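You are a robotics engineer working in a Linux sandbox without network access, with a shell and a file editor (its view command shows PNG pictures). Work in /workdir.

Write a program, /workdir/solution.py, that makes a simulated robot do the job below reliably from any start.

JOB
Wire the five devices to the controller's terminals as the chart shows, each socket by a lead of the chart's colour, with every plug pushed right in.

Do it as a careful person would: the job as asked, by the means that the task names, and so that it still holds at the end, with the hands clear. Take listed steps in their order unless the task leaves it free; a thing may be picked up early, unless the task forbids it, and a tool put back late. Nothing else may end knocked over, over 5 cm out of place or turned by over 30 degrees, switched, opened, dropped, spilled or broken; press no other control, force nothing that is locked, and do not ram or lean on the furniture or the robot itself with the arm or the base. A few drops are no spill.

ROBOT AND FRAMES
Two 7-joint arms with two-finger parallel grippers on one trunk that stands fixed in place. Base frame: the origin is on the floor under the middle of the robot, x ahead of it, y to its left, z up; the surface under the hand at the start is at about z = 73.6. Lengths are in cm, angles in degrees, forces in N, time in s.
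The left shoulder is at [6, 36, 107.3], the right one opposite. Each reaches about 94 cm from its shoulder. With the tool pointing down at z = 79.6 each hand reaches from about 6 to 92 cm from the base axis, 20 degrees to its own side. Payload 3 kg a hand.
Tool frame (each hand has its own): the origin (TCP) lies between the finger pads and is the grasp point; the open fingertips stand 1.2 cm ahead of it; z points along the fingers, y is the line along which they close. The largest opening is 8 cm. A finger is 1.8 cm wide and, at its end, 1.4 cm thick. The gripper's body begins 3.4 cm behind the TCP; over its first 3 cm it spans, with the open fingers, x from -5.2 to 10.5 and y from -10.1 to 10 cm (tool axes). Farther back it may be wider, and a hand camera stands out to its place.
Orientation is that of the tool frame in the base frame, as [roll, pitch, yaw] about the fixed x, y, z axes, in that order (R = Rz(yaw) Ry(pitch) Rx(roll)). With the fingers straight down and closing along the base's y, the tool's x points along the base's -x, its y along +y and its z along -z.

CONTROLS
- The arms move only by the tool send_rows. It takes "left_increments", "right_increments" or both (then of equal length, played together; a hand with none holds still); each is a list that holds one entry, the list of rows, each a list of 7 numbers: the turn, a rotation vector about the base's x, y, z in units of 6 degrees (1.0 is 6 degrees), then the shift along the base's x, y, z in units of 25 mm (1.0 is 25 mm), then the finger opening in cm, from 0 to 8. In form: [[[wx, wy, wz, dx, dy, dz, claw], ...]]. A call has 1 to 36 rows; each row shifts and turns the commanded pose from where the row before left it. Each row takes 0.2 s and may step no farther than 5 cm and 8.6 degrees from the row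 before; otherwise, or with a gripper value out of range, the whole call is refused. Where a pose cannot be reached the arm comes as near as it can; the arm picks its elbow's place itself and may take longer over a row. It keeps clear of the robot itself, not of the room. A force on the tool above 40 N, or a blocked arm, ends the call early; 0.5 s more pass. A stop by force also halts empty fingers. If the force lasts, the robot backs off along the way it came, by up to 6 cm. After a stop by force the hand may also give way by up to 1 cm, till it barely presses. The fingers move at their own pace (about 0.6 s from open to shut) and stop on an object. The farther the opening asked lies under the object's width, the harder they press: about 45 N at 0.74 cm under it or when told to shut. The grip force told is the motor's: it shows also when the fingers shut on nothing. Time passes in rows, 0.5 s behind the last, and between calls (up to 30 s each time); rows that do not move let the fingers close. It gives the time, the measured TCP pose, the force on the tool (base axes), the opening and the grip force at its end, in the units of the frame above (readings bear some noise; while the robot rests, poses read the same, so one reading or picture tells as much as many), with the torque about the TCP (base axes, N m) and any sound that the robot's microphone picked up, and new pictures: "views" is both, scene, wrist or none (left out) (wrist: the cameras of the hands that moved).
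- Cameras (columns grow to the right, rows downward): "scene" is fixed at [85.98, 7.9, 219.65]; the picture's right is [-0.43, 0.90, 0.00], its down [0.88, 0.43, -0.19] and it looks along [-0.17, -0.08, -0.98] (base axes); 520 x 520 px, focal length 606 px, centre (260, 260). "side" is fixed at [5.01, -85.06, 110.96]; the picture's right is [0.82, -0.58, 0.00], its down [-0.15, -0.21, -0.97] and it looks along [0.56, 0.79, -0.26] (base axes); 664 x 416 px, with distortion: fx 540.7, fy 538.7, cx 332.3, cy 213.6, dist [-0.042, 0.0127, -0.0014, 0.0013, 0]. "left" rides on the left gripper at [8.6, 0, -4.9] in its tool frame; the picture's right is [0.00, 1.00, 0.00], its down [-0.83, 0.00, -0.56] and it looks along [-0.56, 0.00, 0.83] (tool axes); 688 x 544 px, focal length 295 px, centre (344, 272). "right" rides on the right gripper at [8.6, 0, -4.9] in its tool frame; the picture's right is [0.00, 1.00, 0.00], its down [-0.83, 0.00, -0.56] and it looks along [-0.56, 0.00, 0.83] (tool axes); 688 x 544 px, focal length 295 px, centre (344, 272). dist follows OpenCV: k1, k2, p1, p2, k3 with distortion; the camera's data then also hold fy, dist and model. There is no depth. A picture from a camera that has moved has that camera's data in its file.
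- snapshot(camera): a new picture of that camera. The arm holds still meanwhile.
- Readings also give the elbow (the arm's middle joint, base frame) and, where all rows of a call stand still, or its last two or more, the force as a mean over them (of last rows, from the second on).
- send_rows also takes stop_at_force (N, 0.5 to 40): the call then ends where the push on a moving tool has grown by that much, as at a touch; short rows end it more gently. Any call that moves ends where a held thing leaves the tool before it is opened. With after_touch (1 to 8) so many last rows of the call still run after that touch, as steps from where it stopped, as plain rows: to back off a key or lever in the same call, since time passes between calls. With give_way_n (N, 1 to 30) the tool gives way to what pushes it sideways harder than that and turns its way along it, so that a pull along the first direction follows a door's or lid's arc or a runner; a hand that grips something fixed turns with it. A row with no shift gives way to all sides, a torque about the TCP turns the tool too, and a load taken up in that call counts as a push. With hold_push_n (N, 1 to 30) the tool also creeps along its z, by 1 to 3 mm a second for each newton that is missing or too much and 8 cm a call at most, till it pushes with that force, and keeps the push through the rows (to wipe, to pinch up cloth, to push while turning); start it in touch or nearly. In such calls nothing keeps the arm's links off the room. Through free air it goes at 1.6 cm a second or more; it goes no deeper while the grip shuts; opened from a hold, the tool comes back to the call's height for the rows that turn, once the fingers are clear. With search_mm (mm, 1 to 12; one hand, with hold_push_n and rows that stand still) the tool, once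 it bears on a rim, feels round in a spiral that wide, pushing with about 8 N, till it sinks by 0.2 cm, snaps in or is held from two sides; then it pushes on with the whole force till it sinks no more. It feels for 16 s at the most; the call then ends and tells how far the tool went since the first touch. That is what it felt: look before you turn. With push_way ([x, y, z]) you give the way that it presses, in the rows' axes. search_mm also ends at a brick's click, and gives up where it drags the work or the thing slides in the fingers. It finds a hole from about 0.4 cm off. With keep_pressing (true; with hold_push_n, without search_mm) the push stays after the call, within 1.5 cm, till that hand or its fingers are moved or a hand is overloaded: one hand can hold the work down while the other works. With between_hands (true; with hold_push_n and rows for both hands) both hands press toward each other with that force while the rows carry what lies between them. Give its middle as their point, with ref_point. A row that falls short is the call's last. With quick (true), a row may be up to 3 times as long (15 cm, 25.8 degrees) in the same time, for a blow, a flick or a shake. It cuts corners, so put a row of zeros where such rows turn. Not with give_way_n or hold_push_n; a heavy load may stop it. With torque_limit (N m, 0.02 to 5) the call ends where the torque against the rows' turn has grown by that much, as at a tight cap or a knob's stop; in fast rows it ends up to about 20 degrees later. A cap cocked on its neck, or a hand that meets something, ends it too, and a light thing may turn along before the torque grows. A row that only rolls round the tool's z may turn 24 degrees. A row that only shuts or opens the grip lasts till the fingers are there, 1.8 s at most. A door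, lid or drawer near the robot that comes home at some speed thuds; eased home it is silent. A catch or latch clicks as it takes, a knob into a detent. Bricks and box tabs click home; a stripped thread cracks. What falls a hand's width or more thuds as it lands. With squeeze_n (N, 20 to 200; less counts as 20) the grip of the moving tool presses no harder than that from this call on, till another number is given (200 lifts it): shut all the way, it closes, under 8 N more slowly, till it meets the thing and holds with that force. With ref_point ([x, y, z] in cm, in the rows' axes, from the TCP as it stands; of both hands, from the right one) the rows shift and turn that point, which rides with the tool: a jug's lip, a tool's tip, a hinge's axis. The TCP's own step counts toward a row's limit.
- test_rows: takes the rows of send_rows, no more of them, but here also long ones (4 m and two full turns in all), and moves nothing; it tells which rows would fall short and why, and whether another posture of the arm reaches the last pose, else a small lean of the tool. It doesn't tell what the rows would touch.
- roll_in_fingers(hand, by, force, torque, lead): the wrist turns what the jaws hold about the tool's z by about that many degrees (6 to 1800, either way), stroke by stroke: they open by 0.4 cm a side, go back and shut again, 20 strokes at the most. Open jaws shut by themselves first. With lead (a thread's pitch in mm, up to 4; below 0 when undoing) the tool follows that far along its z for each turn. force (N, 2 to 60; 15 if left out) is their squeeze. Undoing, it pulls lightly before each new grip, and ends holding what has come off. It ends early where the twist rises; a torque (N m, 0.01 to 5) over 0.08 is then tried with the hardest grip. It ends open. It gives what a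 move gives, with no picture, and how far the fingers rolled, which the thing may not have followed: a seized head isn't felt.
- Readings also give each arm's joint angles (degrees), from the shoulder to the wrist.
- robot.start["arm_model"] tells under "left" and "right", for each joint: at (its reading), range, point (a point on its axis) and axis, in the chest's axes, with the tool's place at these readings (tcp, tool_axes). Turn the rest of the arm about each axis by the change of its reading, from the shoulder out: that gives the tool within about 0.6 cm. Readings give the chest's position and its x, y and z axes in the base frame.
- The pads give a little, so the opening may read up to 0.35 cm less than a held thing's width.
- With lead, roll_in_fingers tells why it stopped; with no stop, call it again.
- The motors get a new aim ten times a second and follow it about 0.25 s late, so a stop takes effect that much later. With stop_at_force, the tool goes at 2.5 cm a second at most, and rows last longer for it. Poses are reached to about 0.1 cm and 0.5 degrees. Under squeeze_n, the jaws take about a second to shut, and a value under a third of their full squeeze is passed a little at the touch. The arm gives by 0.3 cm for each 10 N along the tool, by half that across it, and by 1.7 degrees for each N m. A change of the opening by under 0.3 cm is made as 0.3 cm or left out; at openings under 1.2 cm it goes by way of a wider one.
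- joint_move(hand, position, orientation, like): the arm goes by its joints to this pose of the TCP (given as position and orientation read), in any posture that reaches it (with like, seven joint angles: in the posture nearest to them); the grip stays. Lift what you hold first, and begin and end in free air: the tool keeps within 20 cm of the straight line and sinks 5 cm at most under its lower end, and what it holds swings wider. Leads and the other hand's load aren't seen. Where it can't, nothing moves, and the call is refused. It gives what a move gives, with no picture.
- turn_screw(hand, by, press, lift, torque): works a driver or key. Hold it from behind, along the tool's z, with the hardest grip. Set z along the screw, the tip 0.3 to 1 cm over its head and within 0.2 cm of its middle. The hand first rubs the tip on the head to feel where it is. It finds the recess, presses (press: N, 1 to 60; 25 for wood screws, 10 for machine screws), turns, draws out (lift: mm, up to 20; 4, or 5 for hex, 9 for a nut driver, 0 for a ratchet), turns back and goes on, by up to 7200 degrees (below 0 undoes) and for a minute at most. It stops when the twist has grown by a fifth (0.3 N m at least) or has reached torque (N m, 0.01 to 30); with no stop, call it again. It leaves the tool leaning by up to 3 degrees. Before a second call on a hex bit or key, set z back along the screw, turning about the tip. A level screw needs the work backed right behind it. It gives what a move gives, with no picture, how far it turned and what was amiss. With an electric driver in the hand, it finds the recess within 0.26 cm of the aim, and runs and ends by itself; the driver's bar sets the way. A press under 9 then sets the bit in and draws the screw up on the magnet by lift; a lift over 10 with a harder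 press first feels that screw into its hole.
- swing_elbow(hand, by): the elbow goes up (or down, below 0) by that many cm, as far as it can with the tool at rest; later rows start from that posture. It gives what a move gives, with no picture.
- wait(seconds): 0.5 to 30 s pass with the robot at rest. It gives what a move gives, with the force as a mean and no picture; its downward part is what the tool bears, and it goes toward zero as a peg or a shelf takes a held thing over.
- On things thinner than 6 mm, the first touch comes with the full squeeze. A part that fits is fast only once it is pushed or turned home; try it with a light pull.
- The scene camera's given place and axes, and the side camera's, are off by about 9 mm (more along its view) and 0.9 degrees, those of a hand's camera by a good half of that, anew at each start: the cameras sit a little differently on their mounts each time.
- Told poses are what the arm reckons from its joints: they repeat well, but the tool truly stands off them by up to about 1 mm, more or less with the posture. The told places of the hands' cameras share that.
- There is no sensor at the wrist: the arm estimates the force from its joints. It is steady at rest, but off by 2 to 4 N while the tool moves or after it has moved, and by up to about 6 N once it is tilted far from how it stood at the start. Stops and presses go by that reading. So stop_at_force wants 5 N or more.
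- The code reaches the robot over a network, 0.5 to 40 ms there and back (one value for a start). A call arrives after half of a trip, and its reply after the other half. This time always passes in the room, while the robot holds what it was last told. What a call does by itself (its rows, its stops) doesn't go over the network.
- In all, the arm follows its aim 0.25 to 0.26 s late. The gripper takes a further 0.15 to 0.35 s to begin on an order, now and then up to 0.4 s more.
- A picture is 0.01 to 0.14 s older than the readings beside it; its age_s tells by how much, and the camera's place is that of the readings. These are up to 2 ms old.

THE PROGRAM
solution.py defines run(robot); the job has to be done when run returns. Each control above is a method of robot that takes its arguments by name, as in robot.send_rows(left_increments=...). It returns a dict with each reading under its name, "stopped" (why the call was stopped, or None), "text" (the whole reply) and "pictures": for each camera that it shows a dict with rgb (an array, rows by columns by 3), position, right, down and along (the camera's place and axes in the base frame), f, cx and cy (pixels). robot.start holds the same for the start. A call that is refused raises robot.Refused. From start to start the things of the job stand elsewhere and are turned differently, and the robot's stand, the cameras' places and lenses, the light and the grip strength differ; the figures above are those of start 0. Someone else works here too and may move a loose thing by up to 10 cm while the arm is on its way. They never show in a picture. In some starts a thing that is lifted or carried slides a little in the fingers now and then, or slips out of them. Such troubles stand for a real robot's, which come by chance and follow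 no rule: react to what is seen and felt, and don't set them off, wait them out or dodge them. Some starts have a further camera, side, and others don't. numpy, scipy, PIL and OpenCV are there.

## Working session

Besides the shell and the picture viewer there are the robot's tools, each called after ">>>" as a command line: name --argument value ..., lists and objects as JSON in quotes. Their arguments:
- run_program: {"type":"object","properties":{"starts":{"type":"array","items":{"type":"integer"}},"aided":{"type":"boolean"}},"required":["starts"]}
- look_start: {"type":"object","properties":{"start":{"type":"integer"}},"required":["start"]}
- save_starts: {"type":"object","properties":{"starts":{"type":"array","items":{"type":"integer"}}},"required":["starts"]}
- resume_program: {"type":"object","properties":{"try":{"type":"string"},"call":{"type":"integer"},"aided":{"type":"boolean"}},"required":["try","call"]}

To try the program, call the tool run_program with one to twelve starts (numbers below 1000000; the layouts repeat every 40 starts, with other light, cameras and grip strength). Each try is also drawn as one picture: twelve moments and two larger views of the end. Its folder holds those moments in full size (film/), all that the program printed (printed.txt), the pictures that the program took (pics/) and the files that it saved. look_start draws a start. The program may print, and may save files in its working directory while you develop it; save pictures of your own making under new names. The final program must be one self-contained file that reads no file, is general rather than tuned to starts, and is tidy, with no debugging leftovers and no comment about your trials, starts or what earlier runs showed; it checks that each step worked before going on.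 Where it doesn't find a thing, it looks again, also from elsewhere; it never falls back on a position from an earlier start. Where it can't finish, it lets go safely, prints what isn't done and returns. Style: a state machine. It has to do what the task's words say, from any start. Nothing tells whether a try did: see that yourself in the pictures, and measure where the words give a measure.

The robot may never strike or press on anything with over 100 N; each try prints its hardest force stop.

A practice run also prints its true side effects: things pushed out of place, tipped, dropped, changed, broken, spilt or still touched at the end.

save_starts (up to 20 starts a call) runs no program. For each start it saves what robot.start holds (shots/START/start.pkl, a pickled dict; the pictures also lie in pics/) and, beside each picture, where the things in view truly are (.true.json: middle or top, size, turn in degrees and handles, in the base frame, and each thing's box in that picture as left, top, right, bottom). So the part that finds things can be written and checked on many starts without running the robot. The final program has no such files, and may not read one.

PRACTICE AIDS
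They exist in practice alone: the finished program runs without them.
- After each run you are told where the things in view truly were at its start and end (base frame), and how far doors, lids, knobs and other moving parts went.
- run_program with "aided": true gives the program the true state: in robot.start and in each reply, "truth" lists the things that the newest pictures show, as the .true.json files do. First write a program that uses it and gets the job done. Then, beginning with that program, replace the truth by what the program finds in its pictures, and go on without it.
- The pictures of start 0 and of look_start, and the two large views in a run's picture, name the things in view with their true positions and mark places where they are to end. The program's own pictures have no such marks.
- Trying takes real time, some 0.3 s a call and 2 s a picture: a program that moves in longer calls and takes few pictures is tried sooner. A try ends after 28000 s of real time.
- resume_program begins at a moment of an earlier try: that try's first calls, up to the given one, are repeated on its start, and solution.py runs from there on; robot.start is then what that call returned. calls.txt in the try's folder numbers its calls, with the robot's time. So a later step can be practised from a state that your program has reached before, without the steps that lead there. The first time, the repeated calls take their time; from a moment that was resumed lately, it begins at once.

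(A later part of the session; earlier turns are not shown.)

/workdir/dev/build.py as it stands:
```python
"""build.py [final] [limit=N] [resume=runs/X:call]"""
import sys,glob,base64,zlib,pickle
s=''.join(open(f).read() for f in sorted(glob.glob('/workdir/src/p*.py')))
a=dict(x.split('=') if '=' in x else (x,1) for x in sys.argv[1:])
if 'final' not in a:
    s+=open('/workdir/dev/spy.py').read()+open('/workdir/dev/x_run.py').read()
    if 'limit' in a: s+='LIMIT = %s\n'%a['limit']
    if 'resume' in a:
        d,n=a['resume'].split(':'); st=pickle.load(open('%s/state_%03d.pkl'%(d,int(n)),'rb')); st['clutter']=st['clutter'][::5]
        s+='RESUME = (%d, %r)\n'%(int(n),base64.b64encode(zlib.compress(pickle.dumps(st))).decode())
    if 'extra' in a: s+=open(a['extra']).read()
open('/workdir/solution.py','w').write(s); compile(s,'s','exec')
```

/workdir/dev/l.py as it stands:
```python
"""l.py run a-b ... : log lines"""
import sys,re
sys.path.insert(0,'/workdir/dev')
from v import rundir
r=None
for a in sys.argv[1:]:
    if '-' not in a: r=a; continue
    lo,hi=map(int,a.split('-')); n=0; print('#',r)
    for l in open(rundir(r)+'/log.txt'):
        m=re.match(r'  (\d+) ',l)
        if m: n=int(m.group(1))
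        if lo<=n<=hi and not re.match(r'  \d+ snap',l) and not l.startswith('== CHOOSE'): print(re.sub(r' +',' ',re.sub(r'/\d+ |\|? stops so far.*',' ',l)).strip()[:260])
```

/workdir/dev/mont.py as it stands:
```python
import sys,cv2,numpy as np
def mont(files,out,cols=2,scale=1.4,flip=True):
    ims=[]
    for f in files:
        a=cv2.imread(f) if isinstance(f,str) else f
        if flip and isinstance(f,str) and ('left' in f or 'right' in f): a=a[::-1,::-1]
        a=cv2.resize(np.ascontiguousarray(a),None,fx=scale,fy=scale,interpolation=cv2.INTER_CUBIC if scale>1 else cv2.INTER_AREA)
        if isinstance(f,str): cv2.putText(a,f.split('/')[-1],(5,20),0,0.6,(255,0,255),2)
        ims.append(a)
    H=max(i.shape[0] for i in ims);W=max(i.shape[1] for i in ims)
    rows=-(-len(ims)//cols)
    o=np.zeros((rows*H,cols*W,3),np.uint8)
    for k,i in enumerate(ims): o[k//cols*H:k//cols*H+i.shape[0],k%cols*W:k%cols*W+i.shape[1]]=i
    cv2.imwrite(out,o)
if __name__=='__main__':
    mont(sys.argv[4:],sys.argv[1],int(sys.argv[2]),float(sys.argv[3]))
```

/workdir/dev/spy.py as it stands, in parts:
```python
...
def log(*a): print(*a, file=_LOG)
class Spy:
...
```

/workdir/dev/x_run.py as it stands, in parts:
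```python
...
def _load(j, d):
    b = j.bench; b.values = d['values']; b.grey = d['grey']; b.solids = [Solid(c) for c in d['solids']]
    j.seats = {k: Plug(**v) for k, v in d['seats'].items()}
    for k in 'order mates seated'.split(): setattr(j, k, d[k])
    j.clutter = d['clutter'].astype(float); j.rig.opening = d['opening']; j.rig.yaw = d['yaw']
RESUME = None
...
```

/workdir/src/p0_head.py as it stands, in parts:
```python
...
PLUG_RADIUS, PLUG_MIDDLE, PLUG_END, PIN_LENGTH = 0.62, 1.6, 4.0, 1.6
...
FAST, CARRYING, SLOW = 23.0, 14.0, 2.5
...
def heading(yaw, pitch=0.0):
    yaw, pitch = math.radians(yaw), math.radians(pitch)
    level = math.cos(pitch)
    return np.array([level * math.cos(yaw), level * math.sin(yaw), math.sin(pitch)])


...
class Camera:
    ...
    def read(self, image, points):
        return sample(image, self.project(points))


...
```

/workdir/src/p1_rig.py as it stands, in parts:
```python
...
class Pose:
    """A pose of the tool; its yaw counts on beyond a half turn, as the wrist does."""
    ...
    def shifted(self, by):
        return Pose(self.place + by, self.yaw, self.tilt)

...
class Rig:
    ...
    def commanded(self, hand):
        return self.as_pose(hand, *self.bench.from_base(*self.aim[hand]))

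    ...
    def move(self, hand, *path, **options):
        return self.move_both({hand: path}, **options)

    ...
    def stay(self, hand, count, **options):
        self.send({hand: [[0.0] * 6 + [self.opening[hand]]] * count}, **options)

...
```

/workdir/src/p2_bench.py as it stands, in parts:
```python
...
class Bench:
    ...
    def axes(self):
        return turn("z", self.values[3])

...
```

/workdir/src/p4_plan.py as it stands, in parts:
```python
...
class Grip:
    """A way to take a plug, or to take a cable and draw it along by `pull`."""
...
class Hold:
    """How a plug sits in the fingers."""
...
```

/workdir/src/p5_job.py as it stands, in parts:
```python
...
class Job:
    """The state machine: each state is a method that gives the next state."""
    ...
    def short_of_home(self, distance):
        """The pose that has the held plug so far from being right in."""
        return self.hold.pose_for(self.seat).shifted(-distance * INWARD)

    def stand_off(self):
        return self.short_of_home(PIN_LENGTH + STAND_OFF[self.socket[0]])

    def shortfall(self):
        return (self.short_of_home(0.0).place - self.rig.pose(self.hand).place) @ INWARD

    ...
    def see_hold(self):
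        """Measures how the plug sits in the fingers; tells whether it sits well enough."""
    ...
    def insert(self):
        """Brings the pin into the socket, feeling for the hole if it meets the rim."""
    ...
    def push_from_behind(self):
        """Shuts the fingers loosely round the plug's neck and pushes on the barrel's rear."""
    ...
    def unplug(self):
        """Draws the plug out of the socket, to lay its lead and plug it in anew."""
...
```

View /workdir/tmp/m.png

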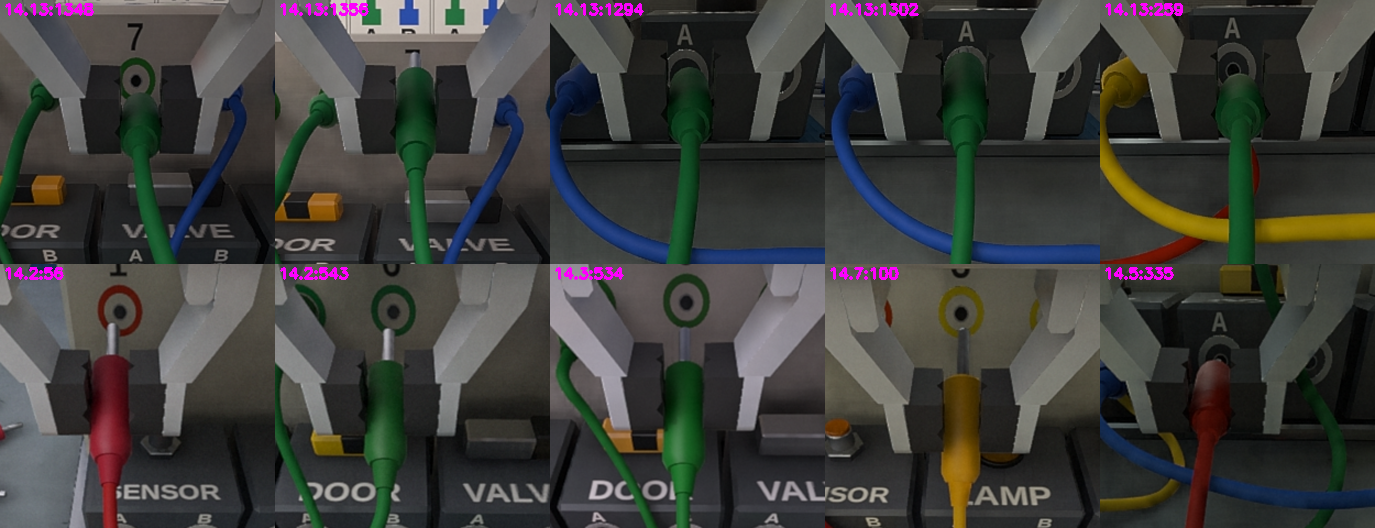

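```bash
cd /workdir && cat > tmp/k3.py <<'EOF'
import re,glob,numpy as np,pickle,sys
np.set_printoptions(suppress=True,precision=2,linewidth=200)
V=lambda s:np.array([float(x) for x in s.split()])
for d in sorted(glob.glob('runs/%s_*'%sys.argv[1])):
    t=open(d+'/log.txt').read(); sc=pickle.load(open(sorted(glob.glob(d+'/state_*'))[0],'rb'))['values'][4]; D={'l':[],'r':[]}; sl=[]
    for m in re.finditer(r'== ALIGN (\w)(\d) try (\d+) off \[(.*?)\] lean (\S+).*\n  (\d+) snap (\w).*\n   FIT.* d \[(.*?)\] dy\S+ dp(\S+) \[(.*?)\] c(\d+)\n   FIT.* d \[(.*?)\] dy\S+ dp(\S+) \[(.*?)\] c(\d+)\n((?:  .*\n|== INSERT.*\n)*)== (\w+)',t):
        c1,c2=int(m[11]),int(m[15]); body=m[16]
        if c2<0.6*c1 and abs(float(m[13]))>3: sl.append('%s:%d>%d p%s sp%.2f %s%s'%(m[6],c1,c2,m[13],V(m[10])[1],m[17][:3],'s' if 'first touch' in body else ''))
        if m[17]=='PRESS' and 'snap' not in body:
            rows=re.findall(r'  \d+ \S+ \w\[(.*?)\] y(\S+) t(\S+) F\[(.*?)\]',body); p=V(rows[-1][0]); off=V(re.search(r'INSERT.*off \[(.*?)\]',body)[1]); tl=np.radians(float(rows[-1][2])); F=V(rows[-1][3])
            z=p[2]-off[2]*np.cos(tl)-off[0]*np.sin(tl)
            D[m[7]].append([off[1],p[1]-sc*3.7*(4.5-int(m[2])),z-sc*(3.3 if m[1]=='D' else 10.11),F[1],F[2],'first touch' in body])
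    print(d[9:],*['%s %s sd%s'%(h,np.mean(D[h],0),np.std(D[h],0)[1:3]) for h in D if D[h]]); print('    ',' | '.join(sl))
EOF
python3 tmp/k3.py 014
```

```text
start1 l [-0.02 -0.01  0.02  0.4   1.8   0.  ] sd[0.02 0.01] r [-0.02 -0.03  0.01 -1.1  -0.6   0.3 ] sd[0.01 0.06]
     
start10 l [ 0.05 -0.03 -0.06  0.37 -1.19  0.04] sd[0.02 0.07] r [ 0.03 -0.01 -0.01 -1.36 -0.43  0.07] sd[0.03 0.03]
     
start13 l [-0.09  0.09  0.02 -0.81  0.19  0.11] sd[0.04 0.26] r [ 0.05 -0.01 -0.    1.69  0.56  0.31] sd[0.08 0.21]
     259:54>25 p-4.3 sp0.03 ALI | 306:58>26 p-3.6 sp0.06 PRE | 340:133>19 p-9.7 sp0.00 PREs | 372:35>13 p-4.7 sp0.01 PRE | 1348:34>19 p-6.9 sp0.00 ALIs | 1371:39>14 p-9.4 sp0.00 ALIs | 1394:33>15 p-8.6 sp0.00 ALIs | 1444:253>88 p29.2 sp0.54 SET | 1483:46>13 p-3.9 sp0.00 PRE | 1512:81>32 p-5.6 sp0.00 PRE | 1543:49>18 p-4.9 sp0.02 PREs | 1571:22>8 p-7.2 sp0.00 ALIs | 1594:19>5 p-7.8 sp0.00 ALIs | 1617:25>8 p-7.9 sp0.00 ALIs | 1643:30>12 p-3.5 sp0.00 ALIs | 1696:17>6 p-7.4 sp0.00 ALIs | 1719:25>6 p-8.5 sp0.00 ALIs | 1743:56>30 p-5.9 sp0.00 ALIs | 1793:44>12 p-5.2 sp0.00 PREs | 1848:50>12 p-4.3 sp0.00 ALI | 1896:47>21 p-5.0 sp0.00 ALIs | 1920:34>13 p-4.0 sp0.01 PRE
start2 l [ 0.04 -0.01 -0.01  1.7  -0.1   0.1 ] sd[0.02 0.06] r [ 0.02 -0.01 -0.01 -0.86  1.    0.14] sd[0.02 0.06]
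     56:199>75 p23.5 sp0.10 SET | 543:213>63 p20.2 sp0.07 SET | 702:84>32 p7.9 sp0.03 PREs
start20 l [-0.    0.04  0.06 -1.57  0.65  0.3 ] sd[0.03 0.09] r [ 0.01  0.    0.   -0.4   1.    0.  ] sd[0.03 0.03]
     840:73>42 p3.1 sp0.00 PREs
start23 l [-0.09  0.09 -0.02  3.6   0.2   0.  ] sd[0.03 0.04] r [ 0.   -0.   -0.02 -0.71  0.    0.06] sd[0.02 0.1 ]
     181:66>23 p-4.0 sp0.00 ALI | 228:66>29 p-4.1 sp0.03 PRE
start3 l [ 0.02 -0.03 -0.08  0.21  0.54  0.29] sd[0.03 0.07] r [ 0.05 -0.02  0.02 -0.09 -0.27  0.55] sd[0.03 0.07]
     122:167>33 p10.3 sp0.06 SET | 271:59>24 p-3.2 sp0.01 PREs | 294:48>10 p-3.5 sp0.00 PREs | 413:37>18 p3.8 sp0.08 PRE | 534:246>41 p16.3 sp0.04 SET | 573:28>15 p3.5 sp0.01 PREs | 751:69>17 p-3.8 sp0.02 PREs | 872:66>18 p-3.2 sp0.00 ALIs
start4 l [-0.02 -0.04 -0.03 -0.15 -0.62  0.15] sd[0.02 0.1 ] r [ 0.09  0.01 -0.    1.36  1.    0.09] sd[0.04 0.07]
     211:51>27 p-4.2 sp0.00 PREs | 266:87>38 p-4.3 sp0.00 PREs | 293:63>23 p-3.5 sp0.01 PRE | 318:76>41 p-3.1 sp0.01 ALIs
start5 l [ 0.04 -0.02  0.02  0.38  1.    0.12] sd[0.02 0.05] r [ 0.02  0.01  0.01 -1.    0.57  0.14] sd[0.02 0.04]
     335:85>44 p7.3 sp0.08 SET | 484:46>22 p5.7 sp0.03 PREs
start6 l [-0.01 -0.01  0.01  0.5   0.    0.  ] sd[0.   0.01] r [ 0.01 -0.03  0.02 -1.25  0.5   0.25] sd[0.02 0.03]
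     
start7 l [ 0.03  0.    0.01  0.33 -1.    0.22] sd[0.03 0.08] r [0.02 0.02 0.01 0.3  1.   0.  ] sd[0.02 0.03]
     75:23>12 p3.3 sp0.02 PRE | 100:247>83 p20.8 sp0.07 SET | 186:27>15 p3.6 sp0.02 PRE | 280:46>16 p-5.5 sp0.01 PRE | 823:47>24 p6.4 sp0.03 PRE
start8 l [-0.    0.   -0.01 -0.2   0.3   0.  ] sd[0.02 0.03]
     
```

```bash
cd /workdir && ls runs/014_start10/state_2* runs/014_start2/state_0* && cat > tmp/x1.py <<'EOF'

def push2(j, most, gap, wig, stallmax=5, servo=0.5, gain=0.7):
    rig, hand = j.rig, j.hand
    line, stalls = rig.pose(hand), 0
    rig.sounds.discard('snap')
    while "snap" not in rig.sounds and stalls < stallmax and j.shortfall() > gap + 0.05:
        before, force, pose, aim = j.shortfall(), rig.force(hand), rig.pose(hand), rig.commanded(hand)
        step = gain * force / 30 + servo * (line.place - pose.place)
        step[0] = min((most + force[0]) / 40, 0.3, before - gap + 0.05)
        goal = Pose(aim.place + step, aim.yaw + servo*(line.yaw - pose.yaw), aim.tilt + servo*(line.tilt - pose.tilt))
        wiggle = [goal.shifted(wig*heading(90, a)) for a in range(0, 360, 60)] if wig else []
        rig.move(hand, *wiggle, goal, speed=1.5)
        stalls += before - j.shortfall() < 0.04
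    rig.move(hand, rig.pose(hand))

def run(robot):
    import base64, zlib
    spy = Spy(robot); j = spy.job = Job(spy)
    _load(j, pickle.loads(zlib.decompress(base64.b64decode(RESUME[1]))))
    rig = j.rig; hand = HAND; j.socket = SOCKET; rig.opening[hand] = 0.0; rig.yaw[hand] = 0.0
    j.grip = Grip(0, hand, rig.pose(hand), 2.0, 0, j.seat)
    j.hold = Hold(rig.pose(hand), j.seat); j.hold.offset = np.array(OFF); j.hold.lean = LEAN; j.hold.skew = 0.0
    for v in VARIANTS:
        log('#####', v)
        rig.move(hand, j.short_of_home(PIN_LENGTH + 0.25), speed=SLOW, settle=1)
        log(j.insert())
        log('## push')
        if v == 'A': push2(j, 32, -0.2, 0.0)
        if v == 'B': push2(j, 32, -0.2, 0.2)
        if v == 'C': rig.stay(hand, 2, hold_push_n=25.0, search_mm=2, push_way=j.bench.axes[:, 0].tolist())
        if v == 'G': rig.stay(hand, 15, hold_push_n=25.0, give_way_n=2, push_way=j.bench.axes[:, 0].tolist())
        if v in 'DE':
            j.push = lambda most, gap: push2(j, 32, gap, 0.2 * (v == 'E'))
            log(j.push_from_behind()); del j.push
            j.unplug()
        else:
            log('## out')
            rig.move(hand, j.stand_off(), speed=1.5, settle=1)
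        rig.move(hand, j.stand_off(), speed=3, settle=1)
        log(j.see_hold(), j.hold.offset, j.hold.lean)
        rig.move(hand, j.short_of_home(PIN_LENGTH + 0.8), speed=SLOW, settle=1)
EOF
(cat tmp/x1.py; echo "HAND,SOCKET,OFF,LEAN,VARIANTS='left',(0,4),[-0.63,0.04,1.05],15.2,'ABDECG'") > tmp/x.py; python3 dev/build.py resume=runs/014_start10:240 extra=tmp/x.py
```

```text
runs/014_start10/state_216.pkl
runs/014_start10/state_240.pkl
runs/014_start2/state_021.pkl
runs/014_start2/state_045.pkl
runs/014_start2/state_060.pkl
runs/014_start2/state_080.pkl
```

>>> resume_program --try "014_start10" --call 259

```text
start 10: the program ran to its end; ended at 563 s after 89 calls; force stops 0; side effects: io red b is still touched; picture: runs/015_start10/film.png
truly, at the start (base frame, cm): red patch lead middle [57.7, 6.5, 75.2]; red plug middle [52.1, 0.1, 75.5], turned -33.0 degrees; red plug middle [51.8, -2.4, 75.5], turned -42.0 degrees; red patch lead middle [76.1, 15.7, 75.5]; red plug middle [77.8, 4.9, 75.5], turned 18.0 degrees; red plug middle [84.0, 9.6, 75.5], turned -137.0 degrees; yellow patch lead middle [46.3, 10.7, 75.2]; yellow plug middle [44.3, -0.1, 75.5], turned 88.0 degrees; yellow plug middle [50.6, 2.3, 75.5], turned -177.0 degrees; yellow patch lead middle [42.0, -29.2, 75.2]; yellow plug middle [46.9, -21.3, 75.5], turned -6.0 degrees; yellow plug middle [49.0, -25.8, 75.5], turned 173.0 degrees; green patch lead middle [63.5, 25.4, 75.2]; green plug middle [57.7, 15.9, 75.5], turned 12.0 degrees; green plug middle [66.1, 15.8, 75.5], turned -1.0 degrees; green patch lead middle [45.1, -49.1, 75.2]
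truly, at the end (base frame, cm): red patch lead middle [60.4, -1.4, 78.2]; red plug middle [69.0, -0.4, 85.1], turned -112.0 degrees; red plug middle [62.8, 1.2, 78.2], turned -105.0 degrees; red patch lead middle [44.8, -12.4, 75.8]; red plug middle [56.5, -12.7, 78.3], turned 128.0 degrees; yellow patch lead middle [45.9, 10.9, 75.2]; yellow plug middle [42.4, 0.6, 75.5], turned 171.0 degrees; yellow plug middle [48.9, 1.7, 75.5], turned 175.0 degrees; yellow patch lead middle [59.9, 0.5, 81.9]; yellow plug middle [61.5, -2.4, 78.2], turned 73.0 degrees; yellow plug middle [67.2, -7.6, 85.1], turned 66.0 degrees; green patch lead middle [55.6, -11.8, 78.5]; green plug middle [65.4, -14.9, 85.1], turned -110.0 degrees; green plug middle [60.8, -6.1, 78.2], turned 79.0 degrees; green patch lead middle [45.2, -49.1, 75.2]; green plug middle [39.5, -41.4, 75.5], turned 21.0 degrees
```

```bash
cd /workdir; python3 dev/l.py 15.10 0-100 | grep -v FIT | cut -c1-130
```

```text
# 15.10
##### A
1 439.2 l[-4.36 1.88 4.16] y0 t15.3 F[0 0 1] w1.15
2 441.2 l[-3.26 1.82 4.15] y-0 t15.3 F[-5 2 2] w1.15
3 441.9 l[-3.21 1.83 4.15] y-0 t15.4 F[-7 2 2] w1.15
4 442.7 l[-3.03 1.85 4.14] y0 t15.3 F[-8 2 3] w1.15
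5 443.4 l[-3.03 1.86 4.14] y-0 t15.4 F[-1 0 0] w1.15
State.PRESS
## push
6 444.4 l[-2.97 1.84 4.15] y-0 t15.3 F[-10 2 3] w1.15
7 445.3 l[-2.84 1.84 4.16] y0 t15.2 F[-15 3 4] w1.15
8 446.3 l[-2.57 1.85 4.17] y-0 t15.1 F[-17 1 3] w1.15
9 447.2 l[-2.4 1.84 4.14] y-0 t15.1 F[-20 1 3] w1.15 heard: snap
10 448.0 l[-2.4 1.83 4.13] y-0 t15.4 F[-3 -1 0] w1.15
## out
11 450.9 l[-5.58 1.8 4.14] y-0 t15.3 F[-2 0 0] w1.15 heard: pop
12 451.9 l[-5.75 1.85 4.13] y-0 t15.3 F[-1 0 -1] w1.15
True [-0.73 0.07 1.07] 15.055710262789997
14 453.4 l[-5.04 1.74 4.2 ] y-0 t15.1 F[-1 1 -3] w1.15
##### B
15 454.5 l[-4.41 1.78 4.16] y0 t14.8 F[-2 1 -2] w1.15
16 456.3 l[-3.38 1.82 4.16] y-0 t15.1 F[-8 3 0] w1.15
17 457.0 l[-3.16 1.85 4.16] y-0 t15.1 F[-7 3 1] w1.15
18 457.8 l[-3.16 1.85 4.16] y-0 t15.2 F[-2 1 0] w1.15
State.PRESS
## push
19 459.9 l[-3.01 1.83 4.15] y-0 t15.2 F[-6 1 1] w1.15
20 462.1 l[-2.84 1.81 4.16] y-0 t15.1 F[-13 3 2] w1.15
21 464.2 l[-2.62 1.85 4.15] y-0 t15.0 F[-13 0 1] w1.15
22 466.4 l[-2.4 1.86 4.15] y-0 t15.2 F[-16 1 1] w1.15 heard: snap
23 467.1 l[-2.4 1.86 4.15] y-0 t15.3 F[-6 1 0] w1.15
## out
24 470.3 l[-5.81 1.71 4.15] y-0 t15.2 F[ 0 0 -2] w1.15 heard: pop
25 471.2 l[-5.81 1.79 4.13] y-0 t15.2 F[-1 0 -1] w1.15
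True [-0.73 0.07 1.08] 15.163709782032818
27 472.6 l[-5. 1.81 4.25] y-0 t15.2 F[ 0 0 -2] w1.15
##### D
28 473.8 l[-4.39 1.83 4.12] y0 t14.9 F[ 0 0 -2] w1.15
29 475.6 l[-3.39 1.83 4.19] y-0 t14.8 F[-5 1 0] w1.15
30 476.3 l[-3.24 1.83 4.18] y-0 t14.9 F[-5 1 -1] w1.15
31 477.0 l[-3.24 1.83 4.17] y-0 t15.0 F[ 2 0 -2] w1.15
State.PRESS
## push
32 478.4 l[-3.29 1.81 4.2 ] y-0 t15.0 F[ 0 -1 -2] w1.95
33 479.9 l[-5.02 1.81 3.64] y-0 t9.9 F[0 0 1] w1.95
34 481.5 l[-5.02 1.81 3.64] y0 t9.9 F[0 0 1] w0.60
35 482.4 l[-4.88 1.76 3.6 ] y-0 t9.7 F[-6 0 2] w0.60
36 483.4 l[-4.77 1.78 3.61] y-0 t9.7 F[-10 0 2] w0.60
37 484.3 l[-4.59 1.75 3.63] y-0 t9.5 F[-15 0 1] w0.60
38 485.3 l[-4.32 1.75 3.6 ] y0 t9.7 F[-15 -1 0] w0.60 heard: snap
39 486.0 l[-4.32 1.77 3.62] y0 t9.8 F[-2 0 1] w0.60
State.RELEASE
40 487.4 l[-4.32 1.77 3.63] y0 t9.8 F[-1 -1 1] w2.00
41 488.9 l[-5.51 1.78 10.5 ] y0 t9.8 F[1 1 0] w2.00
42 491.1 l[-5.32 1.88 10.12] y0 t20.0 F[0 0 0] w2.00
43 492.2 l[-2.91 1.85 5.82] y0 t19.9 F[ 0 -1 0] w2.00
44 493.8 l[-2.92 1.86 3.68] y0 t20.1 F[0 0 1] w2.00
45 495.1 l[-2.93 1.88 3.69] y0 t20.1 F[0 0 1] w1.15
46 499.3 l[-8.09 1.88 3.69] y-0 t20.0 F[ 0 1 -1] w1.15 heard: pop
47 500.8 l[-6.07 1.87 3.67] y-0 t19.9 F[-2 1 0] w1.15
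True [-1.16 0.05 0.81] 19.980926397915432
49 502.2 l[-5.41 1.79 3.68] y0 t19.9 F[-1 1 0] w1.15
##### E
50 503.4 l[-4.84 1.8 3.72] y0 t20.1 F[-2 0 -1] w1.15
51 505.3 l[-3.74 1.88 3.69] y-0 t19.9 F[-6 1 0] w1.15
52 506.1 l[-3.59 1.88 3.69] y-0 t19.9 F[-5 1 -1] w1.15
53 506.8 l[-3.59 1.91 3.69] y-1 t19.9 F[-2 1 -1] w1.15
State.PRESS
## push
54 508.1 l[-3.59 1.92 3.69] y-1 t19.9 F[-1 1 -1] w1.95
55 509.5 l[-5.06 1.81 3.68] y0 t10.0 F[ 1 0 -1] w1.95
56 510.8 l[-5.05 1.79 3.69] y0 t10.0 F[ 1 0 -1] w0.60
57 513.0 l[-4.93 1.74 3.57] y-0 t9.9 F[-4 0 0] w0.60
58 515.1 l[-4.8 1.71 3.58] y0 t9.8 F[-9 2 1] w0.57
59 517.3 l[-4.59 1.74 3.61] y0 t9.7 F[-10 1 0] w0.60
60 519.4 l[-4.31 1.77 3.64] y0 t9.8 F[-13 2 -1] w0.60 heard: snap
61 520.2 l[-4.31 1.77 3.63] y0 t9.9 F[-1 2 1] w0.60
State.RELEASE
62 521.8 l[-4.32 1.78 3.63] y0 t10.0 F[ 2 0 -1] w2.00
63 523.3 l[-5.45 1.81 10.48] y0 t9.9 F[ 0 0 -1] w2.00
64 525.5 l[-5.25 1.82 10.13] y-0 t19.7 F[-2 -1 0] w2.00
65 526.6 l[-2.9 1.95 5.8 ] y-0 t19.9 F[-2 -1 0] w2.00
66 528.1 l[-2.98 1.85 3.62] y-0 t20.4 F[0 1 2] w2.00
67 529.5 l[-2.99 1.87 3.63] y-0 t20.4 F[-1 1 2] w1.15
68 533.6 l[-8.15 1.83 3.56] y-0 t20.4 F[ 1 0 -1] w1.15 heard: pop
69 535.2 l[-6.16 1.88 3.65] y-0 t20.4 F[ 0 0 -1] w1.15
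True [-1.2 0.05 0.77] 20.701532267574503
71 536.6 l[-5.36 1.75 3.67] y-0 t20.4 F[ 0 -1 -1] w1.15
##### C
72 537.7 l[-4.91 1.85 3.55] y0 t20.9 F[ 0 -1 -2] w1.15
73 539.7 l[-3.77 1.82 3.64] y0 t20.8 F[-5 2 -1] w1.15
74 540.4 l[-3.66 1.81 3.64] y0 t20.8 F[-6 2 -1] w1.15
75 541.2 l[-3.65 1.8 3.64] y0 t20.8 F[-2 2 -1] w1.15
State.PRESS
## push
76 544.6 l[-2.99 1.83 3.65] y0 t20.2 F[-1 -2 -2] w1.15 STOP it sank and bears again, or is held from two sides the left tool went 
## out
77 547.5 l[-6.08 1.82 3.66] y0 t20.4 F[ 3 -1 -3] w1.15 heard: pop
78 548.5 l[-6.24 1.78 3.58] y0 t21.0 F[ 2 -1 -2] w1.15
True [-1.22 0.05 0.78] 20.719432117550323
80 549.9 l[-5.46 1.85 3.6 ] y-0 t20.8 F[ 1 -1 -2] w1.15
##### G
81 551.0 l[-4.85 1.87 3.69] y0 t20.5 F[ 0 0 -2] w1.15
82 552.8 l[-3.77 1.79 3.6 ] y0 t20.8 F[-5 2 0] w1.15
83 553.5 l[-3.65 1.8 3.61] y0 t20.8 F[-7 1 0] w1.15
84 554.2 l[-3.65 1.8 3.61] y0 t20.8 F[-4 1 -1] w1.15
State.PRESS
## push
85 557.8 l[-2.96 1.84 3.58] y-0 t21.4 F[-24 0 -1] w1.15 heard: snap
## out
86 560.7 l[-5.45 2.01 3.77] y0 t21.3 F[-1 0 -1] w1.15 heard: pop
87 561.9 l[-6.19 1.84 3.59] y-0 t20.7 F[0 0 0] w1.15
True [-1.41 0.02 0.94] 24.731046246175147
89 563.3 l[-5.71 1.82 3.66] y0 t24.8 F[ 0 -1 -1] w1.15
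```

```bash
cd /workdir && python3 dev/v.py 14.5 2 1.0 crop=0,100,688,544 669 671 673 678
```

```text
(no output)
```

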